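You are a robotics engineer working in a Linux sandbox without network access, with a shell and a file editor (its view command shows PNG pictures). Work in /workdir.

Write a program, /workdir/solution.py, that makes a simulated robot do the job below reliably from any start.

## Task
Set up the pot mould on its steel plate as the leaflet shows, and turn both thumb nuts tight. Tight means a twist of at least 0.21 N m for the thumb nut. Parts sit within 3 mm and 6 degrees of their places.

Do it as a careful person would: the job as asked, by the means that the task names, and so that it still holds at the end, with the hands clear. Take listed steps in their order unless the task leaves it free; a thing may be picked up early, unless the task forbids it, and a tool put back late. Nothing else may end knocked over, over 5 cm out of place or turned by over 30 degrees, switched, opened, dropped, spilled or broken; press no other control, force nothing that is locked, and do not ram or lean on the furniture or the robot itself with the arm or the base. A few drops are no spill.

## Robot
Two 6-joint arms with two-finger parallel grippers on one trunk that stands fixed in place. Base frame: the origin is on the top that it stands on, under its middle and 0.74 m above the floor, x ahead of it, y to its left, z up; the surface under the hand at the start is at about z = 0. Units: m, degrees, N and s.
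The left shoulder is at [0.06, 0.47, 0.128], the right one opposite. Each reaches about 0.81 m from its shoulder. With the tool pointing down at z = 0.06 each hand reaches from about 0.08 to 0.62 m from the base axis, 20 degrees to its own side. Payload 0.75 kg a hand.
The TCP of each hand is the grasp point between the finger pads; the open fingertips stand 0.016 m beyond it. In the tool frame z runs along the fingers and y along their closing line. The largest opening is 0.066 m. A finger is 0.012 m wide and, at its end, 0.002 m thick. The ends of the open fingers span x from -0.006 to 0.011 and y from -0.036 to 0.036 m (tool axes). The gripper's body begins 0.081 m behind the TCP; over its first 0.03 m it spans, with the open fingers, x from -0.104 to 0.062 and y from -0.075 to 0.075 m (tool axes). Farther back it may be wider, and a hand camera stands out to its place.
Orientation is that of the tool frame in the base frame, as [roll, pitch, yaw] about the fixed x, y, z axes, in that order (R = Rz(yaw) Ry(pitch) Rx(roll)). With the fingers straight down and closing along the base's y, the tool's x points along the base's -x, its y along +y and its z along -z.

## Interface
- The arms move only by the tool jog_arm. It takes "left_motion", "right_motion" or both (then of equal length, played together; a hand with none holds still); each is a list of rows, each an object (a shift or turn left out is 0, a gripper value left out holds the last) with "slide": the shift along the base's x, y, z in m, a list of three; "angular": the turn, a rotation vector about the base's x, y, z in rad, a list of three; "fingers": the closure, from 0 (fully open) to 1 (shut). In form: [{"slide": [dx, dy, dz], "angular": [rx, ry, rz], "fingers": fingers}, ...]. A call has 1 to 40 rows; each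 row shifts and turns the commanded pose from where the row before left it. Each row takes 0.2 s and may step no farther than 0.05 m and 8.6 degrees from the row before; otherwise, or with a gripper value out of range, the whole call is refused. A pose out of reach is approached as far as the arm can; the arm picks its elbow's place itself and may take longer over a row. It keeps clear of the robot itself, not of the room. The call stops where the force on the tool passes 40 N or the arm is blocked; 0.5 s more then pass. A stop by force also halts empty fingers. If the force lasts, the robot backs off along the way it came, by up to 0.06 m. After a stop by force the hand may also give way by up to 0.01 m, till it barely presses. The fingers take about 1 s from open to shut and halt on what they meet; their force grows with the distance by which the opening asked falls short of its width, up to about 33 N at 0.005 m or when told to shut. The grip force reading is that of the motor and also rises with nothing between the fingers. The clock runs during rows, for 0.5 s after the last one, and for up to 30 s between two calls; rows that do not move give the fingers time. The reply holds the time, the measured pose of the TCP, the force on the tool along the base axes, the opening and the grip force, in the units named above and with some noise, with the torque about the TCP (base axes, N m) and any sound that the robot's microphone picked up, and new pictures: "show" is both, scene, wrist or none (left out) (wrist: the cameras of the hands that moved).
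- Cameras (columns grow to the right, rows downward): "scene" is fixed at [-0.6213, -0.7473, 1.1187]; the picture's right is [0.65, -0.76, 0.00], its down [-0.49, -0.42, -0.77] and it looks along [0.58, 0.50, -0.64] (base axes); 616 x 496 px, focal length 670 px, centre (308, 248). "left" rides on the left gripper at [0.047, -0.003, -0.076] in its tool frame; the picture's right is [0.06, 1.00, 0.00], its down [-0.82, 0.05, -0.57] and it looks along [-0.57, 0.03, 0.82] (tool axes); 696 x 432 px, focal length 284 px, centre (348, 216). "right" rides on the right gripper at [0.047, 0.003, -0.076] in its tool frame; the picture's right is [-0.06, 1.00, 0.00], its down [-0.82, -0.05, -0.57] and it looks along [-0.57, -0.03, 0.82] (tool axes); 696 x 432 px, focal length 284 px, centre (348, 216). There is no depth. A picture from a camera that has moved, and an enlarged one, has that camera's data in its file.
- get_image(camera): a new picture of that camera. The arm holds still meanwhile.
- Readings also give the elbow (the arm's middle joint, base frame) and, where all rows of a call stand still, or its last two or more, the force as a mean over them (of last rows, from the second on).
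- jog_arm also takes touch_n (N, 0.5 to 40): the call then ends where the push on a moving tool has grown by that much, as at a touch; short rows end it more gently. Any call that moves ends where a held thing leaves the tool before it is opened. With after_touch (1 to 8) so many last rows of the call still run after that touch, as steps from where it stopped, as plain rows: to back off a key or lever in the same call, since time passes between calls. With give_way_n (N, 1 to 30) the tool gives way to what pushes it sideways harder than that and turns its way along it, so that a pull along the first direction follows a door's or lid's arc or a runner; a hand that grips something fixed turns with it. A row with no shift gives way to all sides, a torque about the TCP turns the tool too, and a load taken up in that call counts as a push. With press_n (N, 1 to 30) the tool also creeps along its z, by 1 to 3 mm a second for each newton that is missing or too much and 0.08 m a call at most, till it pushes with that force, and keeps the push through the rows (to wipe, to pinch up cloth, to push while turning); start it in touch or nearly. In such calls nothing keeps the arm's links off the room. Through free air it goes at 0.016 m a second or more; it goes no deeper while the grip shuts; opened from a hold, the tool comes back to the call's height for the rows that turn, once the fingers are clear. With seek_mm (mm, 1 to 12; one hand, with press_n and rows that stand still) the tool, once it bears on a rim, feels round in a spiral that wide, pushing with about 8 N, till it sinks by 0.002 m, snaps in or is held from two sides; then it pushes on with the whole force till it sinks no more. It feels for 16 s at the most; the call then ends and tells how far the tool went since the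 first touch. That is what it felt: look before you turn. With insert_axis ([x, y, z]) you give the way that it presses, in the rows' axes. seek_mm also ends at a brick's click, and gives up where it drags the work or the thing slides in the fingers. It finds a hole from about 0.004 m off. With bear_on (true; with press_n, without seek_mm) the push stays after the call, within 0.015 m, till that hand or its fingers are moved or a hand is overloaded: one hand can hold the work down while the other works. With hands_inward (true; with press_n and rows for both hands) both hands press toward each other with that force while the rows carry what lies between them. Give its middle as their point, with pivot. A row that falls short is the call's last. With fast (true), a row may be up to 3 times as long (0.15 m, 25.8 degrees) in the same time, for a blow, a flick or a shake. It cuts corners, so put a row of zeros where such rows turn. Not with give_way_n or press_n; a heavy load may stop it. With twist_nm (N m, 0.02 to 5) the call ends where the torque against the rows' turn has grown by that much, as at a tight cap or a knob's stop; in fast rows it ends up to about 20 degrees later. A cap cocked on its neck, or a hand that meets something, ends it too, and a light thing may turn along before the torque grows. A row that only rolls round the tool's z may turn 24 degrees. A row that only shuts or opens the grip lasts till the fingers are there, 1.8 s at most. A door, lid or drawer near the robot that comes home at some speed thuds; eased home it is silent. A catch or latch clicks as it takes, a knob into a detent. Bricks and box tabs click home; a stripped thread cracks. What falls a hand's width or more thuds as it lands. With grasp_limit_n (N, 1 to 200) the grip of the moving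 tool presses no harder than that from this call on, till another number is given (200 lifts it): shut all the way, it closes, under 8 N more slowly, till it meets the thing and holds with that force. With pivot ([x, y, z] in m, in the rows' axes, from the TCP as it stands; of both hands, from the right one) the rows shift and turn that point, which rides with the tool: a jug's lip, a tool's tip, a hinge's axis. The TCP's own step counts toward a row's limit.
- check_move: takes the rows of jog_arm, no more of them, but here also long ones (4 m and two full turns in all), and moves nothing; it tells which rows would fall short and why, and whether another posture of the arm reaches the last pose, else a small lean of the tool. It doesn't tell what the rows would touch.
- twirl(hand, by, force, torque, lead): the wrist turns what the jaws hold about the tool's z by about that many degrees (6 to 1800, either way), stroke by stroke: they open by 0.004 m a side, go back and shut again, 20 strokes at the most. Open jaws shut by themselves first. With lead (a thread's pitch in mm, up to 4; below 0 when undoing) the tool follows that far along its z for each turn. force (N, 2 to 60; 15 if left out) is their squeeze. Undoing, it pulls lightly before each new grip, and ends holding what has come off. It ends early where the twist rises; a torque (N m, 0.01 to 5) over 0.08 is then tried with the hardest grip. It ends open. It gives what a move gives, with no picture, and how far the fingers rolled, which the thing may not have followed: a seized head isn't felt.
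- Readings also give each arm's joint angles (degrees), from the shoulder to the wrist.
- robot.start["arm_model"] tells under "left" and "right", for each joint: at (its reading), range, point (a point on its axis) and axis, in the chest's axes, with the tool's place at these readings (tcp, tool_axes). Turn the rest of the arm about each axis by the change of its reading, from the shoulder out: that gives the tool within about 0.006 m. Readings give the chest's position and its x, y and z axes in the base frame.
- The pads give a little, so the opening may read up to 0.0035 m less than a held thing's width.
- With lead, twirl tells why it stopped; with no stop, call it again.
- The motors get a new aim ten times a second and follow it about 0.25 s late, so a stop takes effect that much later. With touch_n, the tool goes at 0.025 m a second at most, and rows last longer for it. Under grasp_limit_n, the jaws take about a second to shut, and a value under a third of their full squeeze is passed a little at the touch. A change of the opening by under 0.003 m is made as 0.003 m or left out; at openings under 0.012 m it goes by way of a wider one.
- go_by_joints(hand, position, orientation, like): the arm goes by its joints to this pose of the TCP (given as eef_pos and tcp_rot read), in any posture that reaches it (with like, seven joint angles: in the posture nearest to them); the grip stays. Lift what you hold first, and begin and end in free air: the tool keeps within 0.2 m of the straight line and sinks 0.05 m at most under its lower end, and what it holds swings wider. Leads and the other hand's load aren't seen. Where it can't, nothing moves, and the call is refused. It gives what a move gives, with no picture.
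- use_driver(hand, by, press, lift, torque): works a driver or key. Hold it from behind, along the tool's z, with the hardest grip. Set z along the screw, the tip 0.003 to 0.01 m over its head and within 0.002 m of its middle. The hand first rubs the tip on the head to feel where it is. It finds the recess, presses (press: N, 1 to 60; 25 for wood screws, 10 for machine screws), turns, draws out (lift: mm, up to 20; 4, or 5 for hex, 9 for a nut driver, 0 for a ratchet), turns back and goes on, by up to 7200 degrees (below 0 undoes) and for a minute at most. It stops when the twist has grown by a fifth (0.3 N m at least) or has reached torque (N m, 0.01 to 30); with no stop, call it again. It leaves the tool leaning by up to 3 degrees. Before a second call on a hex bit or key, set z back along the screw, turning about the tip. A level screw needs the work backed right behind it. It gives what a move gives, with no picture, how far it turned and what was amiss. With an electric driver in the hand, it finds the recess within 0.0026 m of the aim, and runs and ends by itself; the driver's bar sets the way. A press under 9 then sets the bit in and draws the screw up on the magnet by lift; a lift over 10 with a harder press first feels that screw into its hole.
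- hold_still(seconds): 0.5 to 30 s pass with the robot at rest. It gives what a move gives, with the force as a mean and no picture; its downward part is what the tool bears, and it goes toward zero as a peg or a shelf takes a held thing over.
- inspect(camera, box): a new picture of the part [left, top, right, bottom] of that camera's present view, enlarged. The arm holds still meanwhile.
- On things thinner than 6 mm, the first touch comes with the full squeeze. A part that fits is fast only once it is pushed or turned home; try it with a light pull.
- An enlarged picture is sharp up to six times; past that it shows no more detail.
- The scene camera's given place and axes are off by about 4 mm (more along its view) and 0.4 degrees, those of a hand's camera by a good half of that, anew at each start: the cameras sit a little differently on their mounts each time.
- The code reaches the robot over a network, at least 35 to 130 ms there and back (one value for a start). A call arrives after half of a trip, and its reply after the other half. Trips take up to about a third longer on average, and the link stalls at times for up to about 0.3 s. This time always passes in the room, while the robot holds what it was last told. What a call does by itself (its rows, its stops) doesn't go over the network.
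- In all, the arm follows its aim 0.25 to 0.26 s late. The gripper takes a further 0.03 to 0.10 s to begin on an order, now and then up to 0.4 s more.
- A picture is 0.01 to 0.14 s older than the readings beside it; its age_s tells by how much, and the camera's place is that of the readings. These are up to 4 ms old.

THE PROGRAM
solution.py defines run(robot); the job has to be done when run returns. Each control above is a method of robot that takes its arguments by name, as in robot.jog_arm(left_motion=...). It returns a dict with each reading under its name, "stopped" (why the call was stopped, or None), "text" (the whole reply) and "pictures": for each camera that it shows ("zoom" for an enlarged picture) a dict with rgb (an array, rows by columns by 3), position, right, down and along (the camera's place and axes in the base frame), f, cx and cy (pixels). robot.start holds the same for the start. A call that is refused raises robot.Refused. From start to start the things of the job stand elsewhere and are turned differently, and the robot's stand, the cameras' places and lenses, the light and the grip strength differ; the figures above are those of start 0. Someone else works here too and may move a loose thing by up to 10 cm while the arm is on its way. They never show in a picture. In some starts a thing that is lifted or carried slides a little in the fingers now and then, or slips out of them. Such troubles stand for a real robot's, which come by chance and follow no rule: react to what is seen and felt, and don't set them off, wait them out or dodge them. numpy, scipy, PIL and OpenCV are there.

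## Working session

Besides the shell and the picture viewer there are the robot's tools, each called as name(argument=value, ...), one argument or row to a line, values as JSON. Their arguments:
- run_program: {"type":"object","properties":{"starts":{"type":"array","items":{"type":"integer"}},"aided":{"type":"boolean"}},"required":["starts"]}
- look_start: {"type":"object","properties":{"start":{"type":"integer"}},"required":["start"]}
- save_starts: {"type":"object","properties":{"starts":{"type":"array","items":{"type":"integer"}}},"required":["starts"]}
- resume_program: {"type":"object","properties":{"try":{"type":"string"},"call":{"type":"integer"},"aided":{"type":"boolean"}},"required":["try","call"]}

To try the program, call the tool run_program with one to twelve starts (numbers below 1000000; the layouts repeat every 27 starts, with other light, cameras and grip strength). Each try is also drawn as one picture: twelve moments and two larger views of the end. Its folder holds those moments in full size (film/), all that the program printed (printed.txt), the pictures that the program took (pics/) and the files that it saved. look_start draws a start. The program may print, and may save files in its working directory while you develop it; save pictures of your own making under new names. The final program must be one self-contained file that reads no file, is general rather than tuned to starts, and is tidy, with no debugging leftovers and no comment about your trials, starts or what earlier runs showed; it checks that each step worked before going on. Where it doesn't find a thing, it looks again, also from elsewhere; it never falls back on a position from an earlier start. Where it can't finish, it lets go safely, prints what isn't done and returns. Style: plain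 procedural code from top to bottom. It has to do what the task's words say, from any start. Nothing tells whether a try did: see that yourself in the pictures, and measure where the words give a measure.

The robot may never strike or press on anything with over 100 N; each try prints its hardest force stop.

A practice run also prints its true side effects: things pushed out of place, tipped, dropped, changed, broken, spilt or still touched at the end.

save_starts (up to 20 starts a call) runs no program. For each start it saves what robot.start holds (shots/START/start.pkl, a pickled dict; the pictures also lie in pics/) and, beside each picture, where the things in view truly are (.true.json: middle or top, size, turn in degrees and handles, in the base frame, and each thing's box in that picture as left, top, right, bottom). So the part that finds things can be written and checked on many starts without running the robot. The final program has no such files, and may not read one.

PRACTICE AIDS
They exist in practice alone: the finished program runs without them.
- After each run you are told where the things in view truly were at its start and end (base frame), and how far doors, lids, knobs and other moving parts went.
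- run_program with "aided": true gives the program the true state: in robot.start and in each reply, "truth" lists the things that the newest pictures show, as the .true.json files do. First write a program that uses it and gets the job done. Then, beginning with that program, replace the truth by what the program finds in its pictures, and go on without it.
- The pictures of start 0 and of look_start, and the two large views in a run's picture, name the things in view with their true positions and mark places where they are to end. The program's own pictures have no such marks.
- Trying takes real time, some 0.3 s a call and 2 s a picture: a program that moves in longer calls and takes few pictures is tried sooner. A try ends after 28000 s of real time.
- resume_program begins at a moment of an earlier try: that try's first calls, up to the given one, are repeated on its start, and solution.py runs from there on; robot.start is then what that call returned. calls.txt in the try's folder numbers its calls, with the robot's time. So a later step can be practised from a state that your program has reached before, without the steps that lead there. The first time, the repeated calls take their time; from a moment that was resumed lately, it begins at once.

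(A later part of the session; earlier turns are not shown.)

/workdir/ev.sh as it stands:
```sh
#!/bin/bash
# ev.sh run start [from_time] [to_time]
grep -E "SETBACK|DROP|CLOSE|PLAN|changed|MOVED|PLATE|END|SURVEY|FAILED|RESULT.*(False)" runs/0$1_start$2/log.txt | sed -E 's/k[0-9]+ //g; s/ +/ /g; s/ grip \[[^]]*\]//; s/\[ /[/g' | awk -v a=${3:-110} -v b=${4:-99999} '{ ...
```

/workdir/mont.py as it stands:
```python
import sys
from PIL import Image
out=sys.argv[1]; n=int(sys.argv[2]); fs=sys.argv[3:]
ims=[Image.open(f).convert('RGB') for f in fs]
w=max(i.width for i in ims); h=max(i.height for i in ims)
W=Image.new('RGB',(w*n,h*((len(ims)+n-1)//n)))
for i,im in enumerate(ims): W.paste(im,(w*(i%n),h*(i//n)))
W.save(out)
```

```bash
cd /workdir && sed -n '1455,1475p;1565,1600p' runs/039_start75/log.txt | cut -c1-330; sed -n '1105,1120p' runs/039_start75/log.txt | cut -c1-330
```

```text
[2346]    route right [array([ 32., -11., 128.,  53.,  34., -35.]), array([ 76.,  -0., 120.,   1.,  58.,  38.]), array([ 87.,  16.,  88., -24.,  48.,  87.])]
[2353]    route left [array([-53.,  39.,  45., -17.,  74.,  39.]), array([-54., -15., 107., -33.,  39.,  18.]), array([-57.,  -9., 130., -24.,  38.,  49.])]
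[2360]   work long wall   0.5   0.0   0.3 / -0.0  -0.0  -0.0 hand  -0.2  -0.8  -0.0 /  0.3  -0.2   0.2 [0.95 0.95] [] [999.] []
k230 k231 [2365]    settle   0.7  -1.0   1.0 /  0.1   0.0   0.0 miss 0.46
[2365]   work long wall  -0.3   0.0   0.0 / -0.0  -0.2  -0.0 hand  -0.0  -0.2   0.0 /  0.1   0.1  -0.1 [0.96 0.96] [] [1048.] []
k232 k233 [2365]   line up  -1.3  -0.5   1.2 /  0.1   0.1  -0.1 miss 0.59
[2367]    lower -0.3 lag 1.0   0.6  -0.4   1.6 /  0.1   0.1   0.1 [1.6, 1.1, 5.8]
[2368]    lower -4.8 lag 1.5   1.2  -2.0   4.8 / -0.5  -0.1   0.1 [1.9, 1.3, 13.8]
[2369]    lower -9.3 lag 2.0   2.1  -3.8   9.4 / -0.9  -0.6   0.3 [1.1, 3.5, 20.1]
[2370]   work long wall   0.5   0.0  -0.4 / -0.0   0.9  -0.0 hand   0.0  -0.1   0.1 /  0.1   0.1   0.0 [0.93 0.93] [] [1041.] []
k234 k235 [2370]   held at  -4.2  -2.8   0.4 / -0.6   0.1   0.4
[2376]   work long wall   0.0   0.1   0.0 / -0.0  -0.0   0.0 hand  -0.3  -0.2  -0.4 / -0.0  -0.3  -0.1 [0.93 0.93] [] [1370.] []
k236 k237 [2376]   RESULT long wall True False  -4.1  -2.5   0.0 /  0.0  -0.0   0.4 
[2376] CK 1058
[2379]   !! left 13 ['stopped in row 9 (left hand): the force on the tool passed its limit at 40 N (the readings are from after the stop) (hand on the other arm); the commanded pose is now the measured one'] [59.0, 12.5, 0.0, 82.3, 13.3, 69.4, -10.6]
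[2379]    route left [array([-59.,  13.,  83., -15.,  71.,  10.]), array([-57.,  19.,  63.,   7.,  87.,  -2.]), array([-62.,  25.,  49.,  -7.,  95., -30.])]
[2395]    route left [array([-15., -18.,  84.,  -1., 105.,   0.]), array([-35., -15.,  86.,   2.,  95.,  68.]), array([-45., -18.,  85.,   0., 105.,  90.])]
[2403]    route left [array([-43., -17.,  83.,  -2., 107.,  91.]), array([-42., -15.,  86.,   2.,  95., -47.]), array([-45., -18.,  85.,   0., 105., -90.])]
[2416]    likely long wall [116.1 116.2  34.1  35.4  31.9  24.3  34.6  17.4  93.   16.5  22.1  16.8] [0.85 0.85 1.14 1.21 0.91 0.83 0.73 0.97 0.72 0.17 0.88 0.79]
[2416]    likely long wall [254.7 191.6 196.6 249.4  60.3  51.3  50.5  56.   56.5  38.8  57.   34.3] [1.04 0.91 0.89 0.99 1.01 1.07 0.94 1.07 1.13 0.82 1.22 1.26]
[2416]     try long wall 287.9 -56.6   8.5 /  3.1  -4.6 -92.6 0.35 229.0 [-3.68]
[2529]   work long wall  -1.0  -0.0  -0.3 /  0.0  -1.1  -0.1 hand   0.1   0.2  -0.1 /  0.1  -0.0  -0.0 [0.83 0.83] [0.93 0.82] [905. 700. 263.] []
k249 k250 [2529]   held at  -0.1   0.4   0.4 / -0.0   0.1   0.2
[2529]   inward 0.4
[2532]   work long wall  -0.2  -0.0  -0.1 / -0.0  -0.3   0.1 hand  -0.2  -0.0  -0.1 /  0.0   0.1   0.0 [0.81 0.81] [0.92 0.82] [906. 700. 264.] []
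k251 k252 [2532]   inward 0.2
[2534]   work long wall   0.0   0.0   0.0 / -0.0  -0.0   0.0 hand  -0.0   0.1  -0.1 /  0.0  -0.0  -0.1 [0.81 0.81] [0.92 0.83] [909. 703. 263.] []
k253 k254 [2534]   inward 0.0
[2536]   work long wall   0.1   0.0  -0.0 / -0.0   0.1   0.1 hand   0.1  -0.0   0.0 / -0.0   0.0  -0.0 [0.83 0.83] [0.96 0.83] [905. 707. 265.] []
k255 k256 [2536]   inward -0.3
[2543]   work long wall   0.2   1.2   0.0 /  0.0  -0.0   0.1 hand   0.5  -0.6  -0.0 /  0.0   0.1   0.1 [0.8 0.8] [0.94 0.84] [994. 862. 295.] []
k257 k258 [2543]   RESULT long wall True True  -1.2   0.2   0.0 /  0.0   0.0   0.1 
[2543] CK 1133
[2543] CK 1133
[2543] PLAN long wall right transfer tilt 90 cost 15.4 grip [45. -9. 31.] [ 0.188 -0.243  0.006] [ 0.212 -0.149  0.078] [-1.  0.  0.]
[2557]     guess 0  -1.7  -1.6  -0.0 /  0.1  -0.1  -0.8 0.59 156.0
[2557]   look long wall  -1.7  -1.6  -0.0 /  0.1  -0.1  -0.8 hand   0.1  -0.0   0.6 / -0.2   0.3   0.0 0.59 156.0
k259 [2564]    settle  -0.8 -13.2  -0.2 / -4.5  -1.6   2.3 miss 12.96
[2566]   !! right 11 ['stopped in row 11 (right hand): the force on the tool passed its limit at 43 N (the readings are from after the stop); the commanded pose is now the measured one'] [44.6, -13.4, 0.0, 156.7, 76.6, 33.7, -124.5]
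[2566]   at grip False  -2.1 -12.7  22.8 / -3.6  -1.3   2.2
[2566]   gripped 0.0656  -2.1 -12.7  22.8 / -3.6  -1.3   2.2
[2569]   !! right 8 ['stopped in row 4 (right hand): the force on the tool passed its limit at 58 N (the readings are from after the stop); the commanded pose is now the measured one'] [48.0, -13.1, 0.0, 157.2, 80.9, 30.0, -131.8]
[2569] CK 1143
[2569] PLAN long wall right transfer tilt 90 cost 9.7 grip [25. -7. 31.] [ 0.187 -0.245  0.006] [ 0.3   -0.271  0.006] [ 0. -1. -0.]
[2581]    route right [array([  49.,  -13.,  157.,   78.,   32., -129.]), array([ 63., -12., 132.,  22.,  47., -63.]), array([ 70., -11., 132.,  -0.,  59., -33.])]
[2583]   !! right 16 ['stopped in row 4 (right hand): the force on the tool passed its limit at 47 N (the readings are from after the stop); the commanded pose is now the measured one'] [51.0, -12.1, 0.0, 157.0, 84.5, 27.3, -140.0]
[2583]    route right [array([  52.,  -12.,  157.,   81.,   29., -137.]), array([ 64., -12., 132.,  24.,  46., -66.]), array([ 70., -11., 132.,  -0.,  59., -33.])]
[2584]   !! right 16 ['stopped in row 4 (right hand): the force on the tool passed its limit at 55 N (the readings are from after the stop); the commanded pose is now the measured one'] [55.0, -11.3, 0.0, 156.6, 87.5, 23.9, -145.9]
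[2584]    route right [array([  56.,  -11.,  157.,   85.,   26., -143.]), array([ 65., -11., 132.,  25.,  44., -69.]), array([ 70., -11., 132.,  -0.,  59., -33.])]
[2585]   !! right 16 ['stopped in row 4 (right hand): the force on the tool passed its limit at 60 N (the readings are from after the stop); the commanded pose is now the measured one'] [57.9, -10.9, 0.0, 156.5, 90.7, 21.4, -150.1]
[2590]    route right [array([  59.,  -11.,  157.,   88.,   24., -147.]), array([ 67., -11., 132.,  27.,  43., -70.]), array([ 70., -11., 132.,  -0.,  59., -33.])]
[2591]   !! right 16 ['stopped in row 4 (right hand): the force on the tool passed its limit at 48 N (the readings are from after the stop); the commanded pose is now the measured one'] [60.5, -10.7, 0.0, 156.6, 94.5, 19.2, -154.8]
[2591]    route right [array([  61.,  -11.,  157.,   91.,   21., -152.]), array([ 70., -14., 133.,  48.,  43., -91.]), array([ 70., -11., 132.,  -0.,  59., -33.])]
[2593]   !! right 22 ['stopped in row 3 (right hand): the force on the tool passed its limit at 50 N (the readings are from after the stop); the commanded pose is now the measured one'] [62.3, -10.5, 0.0, 156.5, 96.0, 17.7, -157.3]
[2593]    route right [array([  63.,  -11.,  157.,   93.,   20., -155.]), array([ 68., -11., 132.,  29.,  42., -73.]), array([ 70., -11., 132.,  -0.,  59., -33.])]
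[2594]   !! right 18 ['stopped in row 2 (right hand): the force on the tool passed its limit at 46 N (the readings are from after the stop); the commanded pose is now the measured one'] [62.5, -10.5, 0.0, 156.5, 96.1, 17.5, -157.6]
[2594] SETBACK the right arm finds no clear way
[1553]   look long wall  -0.4  -1.7   0.1 / -0.1  -0.2   0.0 hand   0.1   0.0  -0.8 /  0.1   0.4   0.0 0.67 417.0
k157 [1561]    settle   2.7  -1.1   0.7 /  0.2   0.1  -0.4 miss 2.85
[1564]    settle  -0.6   0.0   0.1 / -0.4  -0.2  -0.1 miss 0.71
[1565]   at grip True  -0.3  -0.2   0.4 / -0.2  -0.3   0.1
[1567]   gripped 0.0614  -0.3  -0.2   0.2 / -0.3  -0.4   0.1
[1572]   lifted 0.0614  -2.4   3.6  -5.4 / -0.9  -0.3   0.4
[1572]    route right [array([ 97.,   2., 108.,  -2.,  69., 141.]), array([ 60.,  -2., 109., -10.,  74.,  92.]), array([ 47.,   0., 122.,  -0.,  58.,  47.])]
[1576]   work long wall   0.8   0.4   5.1 /  2.5  11.7  -0.2 hand   0.0   0.0   0.0 /  0.0   0.0   0.0 [0.35 0.8 ] [] [360.] []
k158 k159 [1576]   changed  -3.0  -1.2   1.7 /  2.5 -12.2  -0.2 True
[1581]    settle   1.6   3.4   6.3 /  1.5  -0.9   0.0 miss 4.45
[1584]   !! right 11 ['stopped in row 11 (right hand): the force on the tool passed its limit at 40 N (the readings are from after the stop); the commanded pose is now the measured one'] [51.0, -0.2, 0.0, 132.7, -10.3, 36.5, 58.8]
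[1587]   !! right 9 ['stopped in row 9 (right hand): the force on the tool passed its limit at 40 N (the readings are from after the stop); the commanded pose is now the measured one'] [50.9, 1.1, 0.0, 131.9, -10.4, 36.5, 59.0]
[1588] SETBACK something holds the right arm up
[1588] CK 698
[1595]   work long wall  -2.6   0.3 -12.5 / -8.6 -13.0   0.7 hand   0.0   0.0   0.0 /  0.0   0.0   0.0 [0.14 0.52] [] [419.] []
k160 k161 [1595] PLAN set down long wall [ 0.511 -0.091  0.021] [ 0.19 -0.98  0.1 ]
```

```bash
cd /workdir && for d in runs/03[5679]_start*; do echo "$d: $(grep -a 'PLAN collar.*seated' $d/log.txt | tail -1 | sed 's/.*tilt/tilt/; s/\] \[.*//') | $(grep -a -A40 'PLAN collar.*seated' $d/log.txt | grep -a 'gripped' | tail -1 | sed 's/.*gripped//') | $(grep -a 'dip collar' $d/log.txt | sed 's/.*dip collar//; s/\].*/]/' | tr '\n' ' ')"; done | cut -c1-230
```

```text
runs/035_start54: tilt 0 cost 0.5 grip [  0. -69.  16. |  0.0252   0.8   0.9  -0.1 /  0.1   0.0   0.5 |  [4.3 4.4 3.8 3.9] 
runs/035_start55: tilt 0 cost 0.8 grip [ 0. 69. 16. |  0.025  -1.1   0.6  -0.8 / -0.1   0.1   0.5 |  [3.4 4.1 3.2 3.8] 
runs/035_start57: tilt 0 cost 0.8 grip [  0. -69.  16. |  0.025   0.1   0.4  -2.8 / -0.0  -0.1  -0.1 |  [4.9 5.2 4.8 5. ] 
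runs/035_start58: tilt 0 cost 0.8 grip [ 0. 69. 18. |  0.0252  -0.8  -0.0   0.1 /  0.0  -0.0  -0.3 |  [5.  4.2 4.4 3.5] 
runs/035_start59: tilt 0 cost 0.6 grip [ 0. 69. 16. |  0.0251   0.8  -0.1  -1.3 /  0.0  -0.0  -0.2 |  [3.5 3.3 4.4 4.2] 
runs/035_start62:  |  | 
runs/035_start66: tilt 0 cost 0.5 grip [  0. -69.  16. |  0.025  -1.2  -0.3   0.6 /  0.1  -0.1   0.1 |  [5.  4.4 6.  5.4] 
runs/035_start67: tilt 0 cost 0.6 grip [  0. -69.  16. |  0.0251   0.5   0.4  -0.1 /  0.1  -0.3   0.3 |  [4.8 6.  5.2 6.4] 
runs/036_start62:  |  | 
runs/037_start10: tilt 0 cost 0.6 grip [ 0. 69. 16. |  0.0252  -1.3  -0.2  -0.6 /  0.0   0.1   0.1 |  [5.4 5.2 5.4 5.2] 
runs/037_start11: tilt 0 cost 0.5 grip [  0. -69.  16. |  0.0314  -0.8  -0.7  -0.6 / -0.1   0.1   0.2 |  [4.4 4.3 4.3 4.1]  [4.2 4.7 4.8 5.3] 
runs/037_start14:  |  | 
runs/037_start2: tilt 0 cost 0.6 grip [ 0. 69. 16. |  0.0251  -0.5   0.1  -0.3 / -0.1   0.3  -0.3 |  [4.4 3.3 6.3 5.2] 
runs/037_start6:  |  | 
runs/037_start7: tilt 20 cost 1.5 grip [  0. -69.  18. |  0.0313  -0.6   1.2   3.3 /  0.1  -0.4   0.4 |  [5.  4.9 6.5 6.4] 
runs/037_start8: tilt 0 cost 2.0 grip [ 0. 69. 16. |  0.0315  -1.7  -1.0  -1.6 /  0.1   0.1   0.1 |  [6.2 5.8 1.1 0.8]  [5.3 5.6 5.4 5.7] 
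runs/037_start9: tilt 0 cost 1.9 grip [ 0. 69. 16. |  0.0252  -0.7  -0.4  -0.2 /  0.2   0.1   0.1 |  [3.8 2.4 4.2 2.7]  [7.3 6.  7.7 6.3] 
runs/039_start69: tilt 0 cost 0.6 grip [  0. -69.  16. |  0.025  -1.6  -0.5  -0.2 /  0.1  -0.0  -0.0 |  [4.7 5.  4.7 5. ] 
runs/039_start70:  |  | 
runs/039_start71: tilt 0 cost 0.5 grip [  0. -69.  16. |  0.0314  -0.6  -0.3  -1.5 / -0.0   0.1   0.0 |  [3.  3.5 3.8 4.3] 
runs/039_start72: tilt 0 cost 0.6 grip [ 0. 69. 16. |  0.0315  -1.2   0.6  -1.9 /  0.0  -0.0   0.0 |  [2.2 2.4 1.9 2.2]  [6.2 6.3 5.4 5.5] 
runs/039_start73: tilt 0 cost 0.8 grip [ 0. 69. 16. |  0.0251  -1.2  -1.2  -0.9 / -0.2   0.2   0.2 |  [6.4 6.6 6.5 6.7] 
runs/039_start74: tilt 0 cost 0.8 grip [ 0. 69. 16. |  0.0315   0.1  -1.1  -0.0 / -0.1   0.2   0.1 |  [3.6 3.1 2.9 2.4]  [7.  6.3 5.7 5. ] 
runs/039_start75: tilt 0 cost 0.7 grip [ 0. 69. 18. |  0.0314  -1.2   0.2  -2.2 /  0.0   0.3   0.3 |  [4.3 3.3 3.2 2.3]  [7.5 7.5 6.8 6.8] 
runs/039_start76: tilt 0 cost 0.5 grip [ 0. 69. 16. |  0.0422  -0.9  -0.7   2.1 /  0.2   0.0   0.3 |  [4.9 4.9 4.8 4.8] 
```

```bash
cd /workdir && W=170 ./ev.sh 39 74 | head -50; W=170 ./ev.sh 39 70 | head -20
```

```text
[116] SURVEY 4 long wall 122.1 134.8 -0.0 / 0.0 -0.0 -78.6
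[116] SURVEY 4 nut 295.2 157.2 -0.0 / 0.0 0.0 -37.2
[116] PLAN core right seated tilt 10 cost 0.3 [0.092 -0.184 -0. ] [0.475 -0.1 0.01 ] [0. 0. 1.]
[176] PLAN long wall right seated tilt 20 cost 1.1 [0.122 0.135 -0. ] [0.473 -0.054 0.01 ] [0. 0. 1.]
[211] changed -2.0 -0.1 12.0 / -0.0 0.3 -0.0 True
[231] changed -1.9 -0.0 11.9 / -0.0 0.4 -0.0 True
[246] PLAN long wall left transfer tilt 0 cost 3.0 [0.215 0.22 -0. ] [0.122 -0. 0. ] [0. 0. 1.]
[292] PLAN long wall right seated tilt 0 cost 0.4 [0.123 -0. 0. ] [0.477 -0.146 0.01 ] [-0. -0. 1.]
[372] PLAN end wall right seated tilt 28 cost 1.9 [0.415 0.07 -0. ] [0.409 -0.103 0.01 ] [0. -0. 1.]
[449] PLAN end wall left transfer tilt 0 cost 5.2 [0.368 0.211 -0. ] [0.15 0.09 0. ] [0. 0. 1.]
[502] PLAN end wall right seated tilt 36 cost 2.6 [0.151 0.089 0. ] [0.541 -0.097 0.01 ] [0. -0. 1.]
[568] PLAN collar right seated tilt 0 cost 0.5 [0.379 -0.375 -0. ] [0.475 -0.1 0.039] [-0. -0. 1.]
[632] SETBACK a long wall has fallen over
[706] SURVEY 2 end wall 541.7 -98.0 70.2 /-129.6 124.0 -1.7
[706] SURVEY 2 end wall 406.1 -94.9 23.0 / 1.2 0.5 -86.6
[706] SURVEY 2 long wall 515.8 -117.6 12.4 / 98.2 3.1 1.4
[743] CLOSE end wall 0.82 [543. -95. 40.] [-0. -0.06 -1. ] 
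[772] CLOSE end wall 0.76 [409. -104. 44.] [0.01 0.01 1. ] 
[801] CLOSE long wall 0.85 [477. -149. 42.] [-0. 0.03 1. ] 
[801] PLAN collar right transfer tilt 0 cost 9.8 [0.475 -0.101 0.039] [0.24 -0.24 0. ] [0. 0. 1.]
[866] PLAN end wall right seated tilt 0 cost 3.0 [0.409 -0.104 0.013] [0.409 -0.104 0.01 ] [0. -0. 1.]
[919] PLAN collar right seated tilt 0 cost 0.5 [0.239 -0.239 0. ] [0.475 -0.1 0.039] [-0. -0. 1.]
[943] PLAN collar right seated tilt 0 cost 0.6 [0.24 -0.241 -0. ] [0.475 -0.1 0.039] [-0. -0. 1.]
[948] PLAN collar right seated tilt 0 cost 0.8 [0.157 -0.25 -0. ] [0.475 -0.1 0.039] [0. 0. 1.]
[958] PLAN collar right seated tilt 0 cost 0.8 [0.156 -0.258 -0. ] [0.475 -0.1 0.039] [0. 0. 1.]
[994] DROP collar [0.479 -0.102 0.089]
[1033] SURVEY 2 collar 495.7 -27.9 56.0 /143.6 -34.1 -5.8
[1059] CLOSE collar 0.82 [493. -31. 51.] [0.05 0.54 -0.84] 
[1059] SETBACK no hand can bring the collar to its seat
[1106] SURVEY 2 collar 493.1 -34.4 46.4 /-32.6 4.4 -26.0
[1132] CLOSE collar 0.83 [493. -31. 51.] [0.05 -0.54 0.84] 
[1132] SETBACK no hand can bring the collar to its seat
[1178] SURVEY 2 collar 495.7 -28.1 56.2 /143.6 -34.1 -5.8
[1204] CLOSE collar 0.82 [493. -31. 51.] [0.05 0.54 -0.84] 
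[1204] SETBACK no hand can bring the collar to its seat
[1250] SURVEY 2 collar 493.1 -34.2 46.2 /-32.7 4.4 -26.0
[1276] CLOSE collar 0.84 [493. -31. 51.] [0.05 -0.54 0.84] 
[1276] SETBACK no hand can bring the collar to its seat
[1321] SURVEY 2 collar 493.1 -34.3 46.4 /-32.7 4.5 -26.0
[1347] CLOSE collar 0.83 [493. -31. 51.] [0.05 -0.54 0.84] 
[1347] SETBACK no hand can bring the collar to its seat
[1392] SURVEY 2 collar 493.1 -34.2 46.4 /-32.6 4.5 -26.0
[1419] CLOSE collar 0.84 [493. -31. 51.] [0.05 -0.54 0.84] 
[1419] SETBACK no hand can bring the collar to its seat
[1466] SURVEY 2 collar 493.1 -34.4 46.3 /-32.7 4.5 -26.0
[1491] CLOSE collar 0.83 [493. -31. 51.] [0.05 -0.54 0.84] 
[1491] SETBACK no hand can bring the collar to its seat
[1538] SURVEY 2 collar 493.2 -34.3 46.3 /-32.7 4.5 -26.0
[1565] CLOSE collar 0.84 [493. -31. 51.] [0.05 -0.54 0.84] 
[1565] SETBACK no hand can bring the collar to its seat
[180] SETBACK not found: long wall
[299] SETBACK not found: long wall
[338] SURVEY 3 long wall 188.2 7.8 25.5 /-105.8 2.4 -0.6
[367] CLOSE long wall 0.35 [188. 40. 15.] [0. 0.94 -0.34] 
[404] SURVEY 2 long wall 197.2 7.3 32.4 / 5.2 144.4 105.6
[433] CLOSE long wall 0.33 [186. 38. 12.] [-0.02 0.91 -0.41] 
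[485] SURVEY 3 long wall 192.0 3.3 10.7 / 3.8 139.1 106.6
[512] CLOSE long wall 0.37 [188. 38. 11.] [0. 0.99 -0.17] 
[586] SURVEY 5 long wall 197.9 2.7 13.2 / 0.9 154.8 87.0
[613] CLOSE long wall 0.31 [152. 106. 93.] [0.34 0. -0.94] 
[666] SURVEY 3 long wall 193.8 66.6 13.7 / 89.2 -2.3 1.3
[693] CLOSE long wall 0.36 [189. 43. 22.] [0.01 -0.97 -0.24] 
[755] SURVEY 4 long wall 188.2 6.2 28.9 /-105.5 1.9 -2.8
[785] CLOSE long wall 0.28 [192. 42. 17.] [0.01 -0.97 -0.22] 
[824] SURVEY 2 long wall 202.7 1.6 12.6 / -3.4 143.0 106.9
[853] CLOSE long wall 0.38 [187. 38. 8.] [-0. 0.99 -0.14] 
[904] SURVEY 3 long wall 190.3 66.2 16.4 / 78.7 -0.9 -2.8
[931] CLOSE long wall 0.35 [189. 44. 20.] [0. 0.97 -0.25] 
[977] SURVEY 3 long wall 200.8 1.5 9.3 / 4.6 140.1 112.4
[1004] CLOSE long wall 0.34 [188. 39. 14.] [0.01 0.93 -0.36] 
```

```bash
cd /workdir && awk '/^\[958\]/,/^\[1033\]/' runs/039_start74/log.txt | cut -c1-170 | head -40; awk '/^\[568\]/,/^\[640\]/' runs/039_start74/log.txt | cut -c1-170 | tail -12
```

```text
[958]     guess 0  -1.4  -7.4  -0.0 / -0.1   0.0  -0.0 0.84 539.0
[958]     guess -0.04 -40.6  -3.7  -0.1 / -0.2   0.1  -0.1 0.45 650.0
[958]     guess 0.04  24.8  -9.7  -0.0 / -0.2  -0.1   0.0 0.62 473.0
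[958]     guess -0.08 -54.0  -2.5  -0.2 / -0.2   0.1  -0.1 0.35 752.0
[958]     guess 0.08  50.7 -12.1   0.0 / -0.2  -0.0   0.1 0.6 423.0
[958]   look collar  -1.4  -7.4  -0.0 / -0.1   0.0  -0.0 hand   0.0  -0.0   0.4 /  0.2  -0.0   0.0 0.84 539.0
k142 [958] CK 482
[958] PLAN collar right seated tilt 0 cost 0.8 grip [ 0. 69. 16.] [ 0.156 -0.258 -0.   ] [ 0.475 -0.1    0.039] [0. 0. 1.]
[964]     guess 0   0.0   0.0  -0.0 / -0.1   0.0  -0.0 0.88 545.0
[964]     guess -0.04 -35.1   3.5  -0.1 / -0.3   0.1  -0.2 0.45 716.0
[964]     guess 0.04  26.0  -2.3   0.0 / -0.1  -0.0  -0.0 0.57 492.0
[964]     guess -0.08 -52.3   5.1  -0.2 / -0.2   0.1  -0.2 0.36 741.0
[964]     guess 0.08  53.1  -4.8  -0.0 / -0.3   0.0  -0.2 0.6 431.0
[964]   look collar   0.0   0.0  -0.0 / -0.1   0.0  -0.0 hand  -0.0  -0.0   0.4 /  0.2  -0.1   0.0 0.88 545.0
k143 [972]    settle  -0.6   1.3   0.9 / -0.2  -0.2   0.0 miss 1.82
[975]    settle   0.4  -0.1  -0.5 /  0.1   0.1   0.2 miss 0.34
[976]   at grip True   0.1  -0.9   0.7 /  0.0   0.2   0.1
[978]   gripped 0.0315   0.1  -1.1  -0.0 / -0.1   0.2   0.1
[982]   lifted 0.0315   0.6   2.0  -3.6 /  0.2  -0.0  -0.3
[982]    route right [array([  70.,   -3.,  124.,   -0.,   60., -104.]), array([ 43.,  16.,  76.,  -9.,  89., -14.]), array([36., 34., 57.,  0., 89., 33.])]
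[988]   work collar   0.9  -0.1   3.1 / -0.0   0.3  -0.4 hand  -0.4  -0.7  -0.6 /  0.2  -0.3   0.0 [0.45 0.53] [0.92 0.97 0.84 0.46 0.85 0.86] [1121.  310.  186.   50.   
k144 k145 [993]   !! right 13 ['stopped in row 4 (right hand): the held thing left the tool; the commanded pose is now the measured one'] [35.1, 34.2, 0.0, 60.7, 1.9, 83.
[994] DROP collar [ 0.479 -0.102  0.089]
[994] SETBACK the collar has slipped out of the fingers
[994] CK 500
[999] CK 503
[1012]    route left [array([-15., -19.,  85.,   0., 105.,  -1.]), array([-35., -15.,  86.,   3.,  95.,  67.]), array([-45., -18.,  85.,   0., 105.,  90.])]
[1020]    route left [array([-45., -17.,  84.,   1., 106.,  90.]), array([-40., -14.,  78.,   4., 119., -17.]), array([-45., -18.,  85.,   0., 105., -90.])]
[1033]    likely collar [191.3 187.5  58.1  55. ] [0.99 0.92 0.49 0.41]
[1759]     try collar 513.1 -59.8  21.3 /  2.4  17.3 118.5 0.27 626.0 [0.87]
[1759]     try collar 552.2 -104.3 134.5 /-94.7   2.9  -9.8 0.15 992.0 [0.36]
[1759]     try collar 492.7 -51.4 103.6 /-82.3 -71.6  65.6 0.27 1032.0 [0.44]
[1759] SURVEY 2 collar 493.1 -34.4  46.3 /-32.7   4.4 -26.0
[1785]    likely collar [92.2 99.5 75.9 41.8 94.6] [0.92 0.88 0.77 0.41 0.9 ]
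[1785]    likely collar [105.4 106.4 106.1  92.8  68.9  66.4  81.6  58.9  62.1  54.3  49.3  53.9] [0.85 0.92 1.01 0.85 0.72 0.6  0.93 0.47 0.55 0.69 0.94 0.8 ]
[1785]     close 491.6 -33.5  45.7 /-32.6   4.8 -25.8 0.84 3014.0
[1785] CLOSE collar 0.84 [493. -31.  51.] [ 0.05 -0.54  0.84] 
k186 k187 k188 k189 [1785] CK 842
[1785] SETBACK no hand can bring the collar to its seat
[1785] FAILED no hand can bring the collar to its seat
[1799] END real 1170 cpu 270
```

```bash
cd /workdir && rm -f v/a.png; python3 mont.py v/a.png 2 runs/039_start74/k144* runs/039_start74/k145* runs/039_start74/k186* runs/039_start74/k187*; grep -a "DROP" runs/03[4-9]*/log.txt runs/02*/log.txt 2>/dev/null | grep -v "^runs/03[78]" | head -20; grep -a "work collar" runs/03[59]*/log.txt | awk '{ if ($6>1.5 || $6<-1.5) print }' | cut -c1-150 | head -20
```

```text
runs/035_start54/log.txt:[183] DROP long wall [0.359 0.445 0.06 ]
runs/035_start59/log.txt:[137] DROP core [ 0.17  -0.252  0.056]
runs/039_start72/log.txt:[577] DROP end wall [ 0.34  -0.123  0.107]
runs/039_start74/log.txt:[994] DROP collar [ 0.479 -0.102  0.089]
runs/024_start31/log.txt:[861] DROP bar [0.13  0.043 0.053]
runs/035_start59/log.txt:[796]   work collar   0.6   0.4   6.2 / -2.4   0.5   0.2 hand  -0.3  -1.9  -0.8 /  0.6   0.3   0.3 [0.28 0.78] [0.9  0.96 0.8
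runs/039_start74/log.txt:[988]   work collar   0.9  -0.1   3.1 / -0.0   0.3  -0.4 hand  -0.4  -0.7  -0.6 /  0.2  -0.3   0.0 [0.45 0.53] [0.92 0.97 0.8
runs/039_start75/log.txt:[2202]   work collar   6.1  -0.4 -12.8 /  0.3  13.8   1.3 hand  -0.3   0.1  -0.6 /  0.2  -0.1   0.4 [0.31 0.48] [] [864.] []
runs/039_start76/log.txt:[592]   work collar   0.4   0.4   6.5 / -2.2   0.8   0.1 hand  -0.2  -0.8  -1.0 /  0.1  -0.2   0.1 [0.36 0.88] [0.97 0.96 0.9
```

View /workdir/v/a.png

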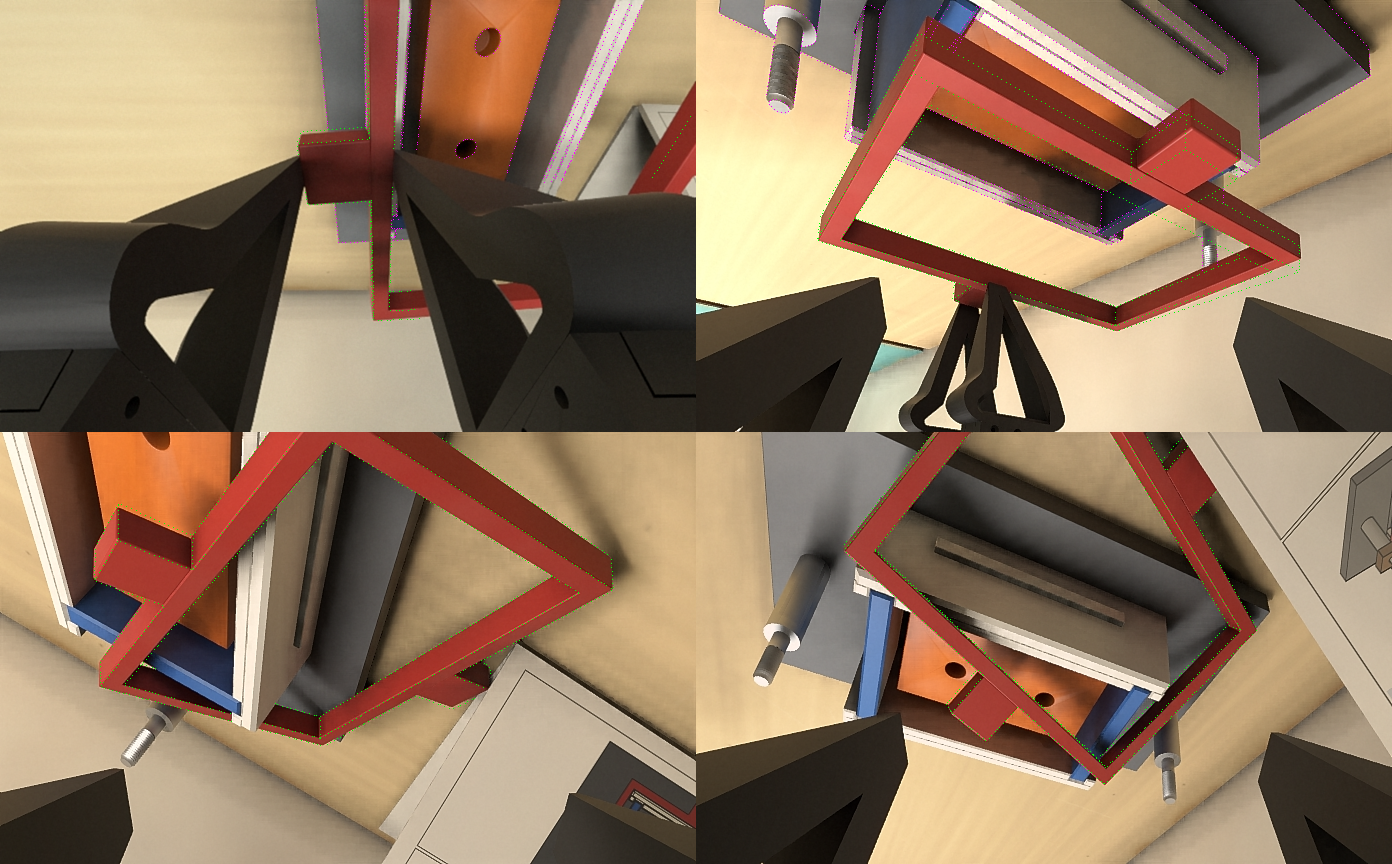

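```bash
cd /workdir && awk '/^\[568\]/,/SETBACK/' runs/039_start74/log.txt | cut -c1-170 | tail -9; f=$(awk '/^\[568\]/,/SETBACK/' runs/039_start74/log.txt | grep -ao '^k[0-9]* k[0-9]*' | tail -2 | tr '\n' ' '); echo $f; rm -f v/a.png; python3 mont.py v/a.png 2 $(for k in $f; do ls runs/039_start74/k$(printf %03d ${k#k})_*; done)
```

```text
[620]    settle   0.1   0.6   0.7 /  0.2  -0.2  -0.0 miss 0.86
[620]   work collar  -0.0   0.0   0.1 /  0.0   0.0  -0.0 hand  -0.1  -0.1   0.2 /  0.0   0.0  -0.0 [0.86 0.86] [0.96 1.   0.6  0.8  0.73 0.69] [1095.  355.  239.  154.  1
k102 k103 [620]   line up   0.1   0.6   1.0 /  0.2  -0.1  -0.0 miss 0.79
[623]   work collar  -0.1   0.1   0.4 /  0.5   0.1  -0.0 hand   0.1  -0.5  -0.4 /  0.5  -0.1  -0.0 [0.85 0.85] [0.97 1.   0.61 0.79 0.74 0.75] [992. 383. 241. 181. 123. 5
k104 k105 [623]   dip collar [3.6 3.1 2.9 2.4]  -0.2   0.4  29.5 /  0.2  -0.3   0.2
[625]   work collar  -0.4  -0.2   1.0 /  0.9   0.0   0.0 hand  -0.1  -1.4  -0.5 /  0.9  -0.1   0.2 [0.79 0.78] [0.77 0.77 0.6  0.79 0.49 0.67] [977. 381. 242. 190. 131. 5
k106 k107 [625]   dip collar [7.  6.3 5.7 5. ]   0.7  -0.2  26.5 /  0.3  -0.5   0.2
[632]   work collar   0.1  -1.2  -0.0 / -0.0   0.0   0.2 hand   0.2   0.4  -0.7 /  0.3   0.2  -0.3 [0.79 0.81] [0.93 0.77 0.62 0.87 0.32 0.94] [461. 379. 252. 206. 144. 8
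k108 k109 [632] SETBACK a long wall has fallen over
k106 k107 k108 k109
```

View /workdir/v/a.png

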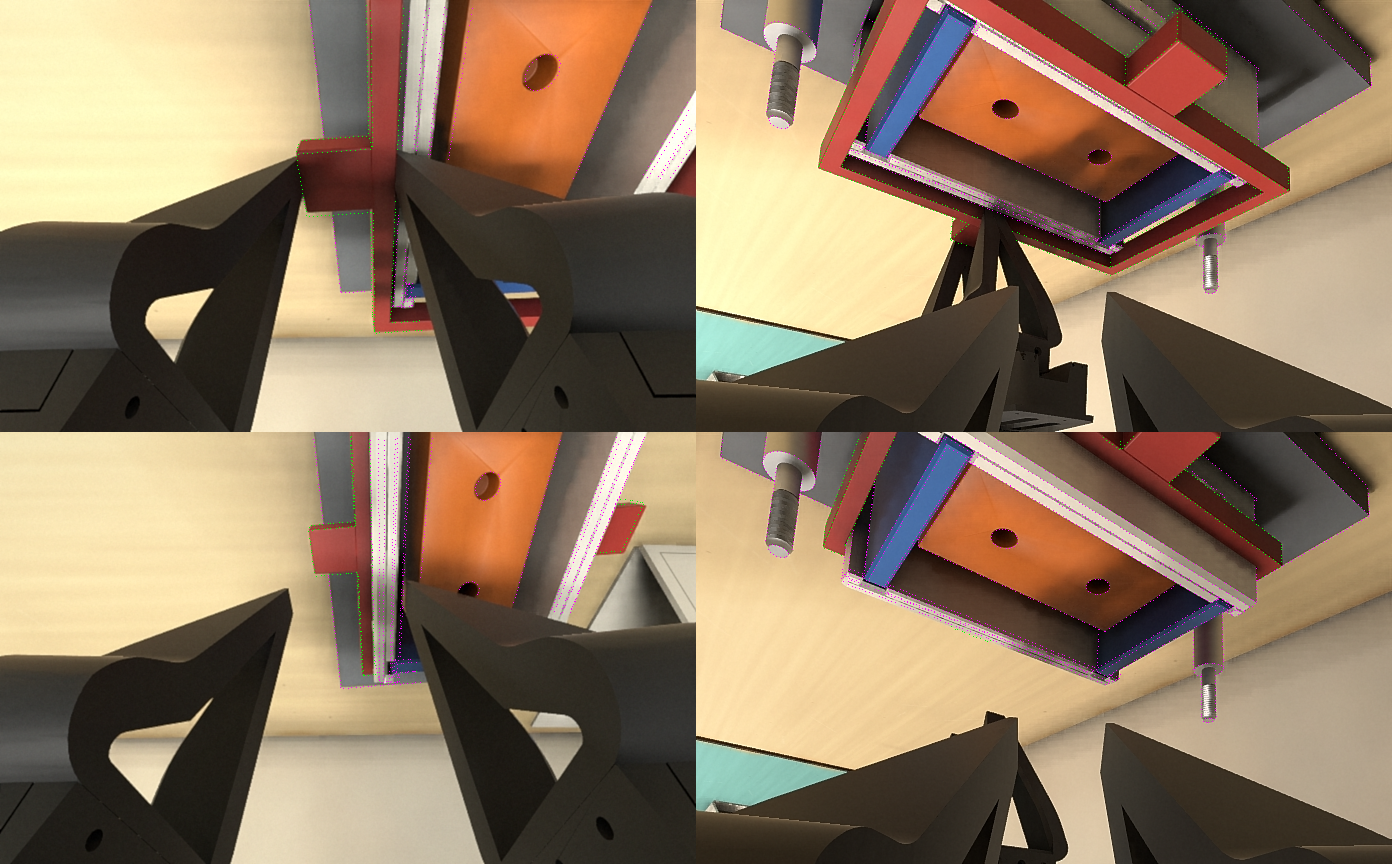

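```bash
cd /workdir && cat build.sh; cat src/dev.py; ls src; cat src/e15.py | head -30
```

```text
#!/bin/bash
# build.sh dev|final|eN [runs/NNN_startS call]
cd /workdir/src
ALL="head.py geom.py fit.py shapes.py kin.py arm.py room.py plan.py see.py find.py survey.py job.py"
case $1 in
 dev) cat $ALL dev.py > ../solution.py;;
 final) python3 - $ALL > ../solution.py <<'P'
import sys
print("\n\n\n".join("".join(l for l in open(f) if not l.rstrip().endswith("#DEV")).strip("\n") for f in sys.argv[1:]))
P
 ;;
 *) cat $ALL dev.py $1.py > ../solution.py;;
esac
[ -n "$2" ] && echo "RESUME=('$2',$3)" >> ../solution.py
python3 -m py_compile ../solution.py
import pickle, time
LOG=open('log.txt','w'); KEPT=[0]
def log(*a): print(f"[{CELL.get('time',0):.0f}]",*a,file=LOG,flush=True)
def fmt(d): return ' '.join(f'{x:5.1f}' for x in d[:3]*1e3)+' /'+' '.join(f'{x:5.1f}' for x in np.degrees(d[3:]))
def log_move(arm,rows,reply):
    odd=[l for l in reply['text'].split('\n') if not l.startswith(('left_','right_','time_s','chest','stops so far','hardest press','head pan')) and 'joints allow' not in l]
    if odd: log('  !!',arm['side'],len(rows),odd,reply[arm['side']+'_joint angles'])
def keep(view,targets,tag):
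    im=np.clip(view['rgb'],0,255).astype(np.uint8).copy(); bodies=all_bodies(); cols=((0,255,0),(255,0,255),(0,255,255),(255,255,0))
    for k,t in enumerate(targets):
        pts,tan=outline(view,t,bodies)
        if len(pts):
            for a in np.round(project(view,carry(world(t),pts))[0]).astype(int): im[a[1],a[0]]=cols[min(k,1)]
    KEPT[0]+=1; cv2.imwrite(f'k{KEPT[0]:03d}_{tag}.png',im[...,::-1]); LOG.write(f'k{KEPT[0]} ')
def spy(part,always=False):
    if part is None or 'truth' not in CELL['robot'].start or not(always or part['kind'] in SPY): return ''
    T=CELL['robot'].get_image(camera='scene')['truth']; m=middle_of(part)
    if not T: return 'TRUE ?'
    t=min(T,key=lambda t:np.linalg.norm(np.array(t['centre'])-m)+(0 if part['kind'].split()[0] in t['name'] else 1))
    return f"TRUE {t['name']} {t['centre']} yaw {t['yaw']} tilt {t['tilt']} {t['foot_top_z']}"
SPY=()

class Counting:
    def __init__(s,r,n=0): s.r=r; s.n=n; s.start=r.start; s.Refused=r.Refused
    def __getattr__(s,name):
        def call(**k):
            s.n+=1; return getattr(s.r,name)(**k)
        return call
def checkpoint():
    n=CELL['robot'].n; log('CK',n)
    cell={k:v for k,v in CELL.items() if k not in('robot','reply')}
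    cell['lenses']={k:{a:b for a,b in v.items() if not isinstance(a,tuple) and a not in('rgb','tone')} for k,v in CELL['lenses'].items()}
    for x in THINGS: x.pop('ways',None)
    pickle.dump((ARMS,THINGS,cell),open(f'ck{n}.pkl','wb'))
_run=run
RESUME=None
def run(robot):
    t0=time.time()
    try:
        if RESUME is None: _run(Counting(robot))
        else:
            a,t,c=pickle.load(open(f'/workdir/{RESUME[0]}/ck{RESUME[1]}.pkl','rb'))
            ARMS.update(a); THINGS[:]=t; CELL.update(c); CELL['robot']=Counting(robot,RESUME[1])
            for x in THINGS:
                x['shape']=SHAPES[x['kind']]
                for k,v in (('fell',False),('doubted',False),('tight',False),('failures',[]),('last',None)): x.setdefault(k,v)
            CELL.setdefault('side limit',0.58); CELL.setdefault('plate axis',np.array([1,0,0]))
            try: assemble()
            except Failed as e: print('Not done:',e); log('FAILED',e)
    finally:
        log('END real',round(time.time()-t0),'cpu',round(time.process_time()))
def dump(part,wide,close):
    strip=lambda vs:[{k:v for k,v in w.items() if k in('rgb','camera','f','centre','size','robot')} for w in vs]
    pickle.dump((THINGS,[t is part for t in THINGS].index(True),strip(wide),strip(close),CELL['back limit']),open(f'close{CELL["robot"].n}.pkl','wb'))
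aid.py
arm.py
dev.py
dev0.py
e1.py
e10.py
e11.py
e12.py
e13.py
e14.py
e15.py
e16.py
e17.py
e2.py
e3.py
e4.py
e5.py
e6.py
e7.py
e8.py
e9.py
find.py
fit.py
geom.py
head.py
job.py
kin.py
plan.py
room.py
see.py
shapes.py
survey.py
def assemble():
    next_step()
```

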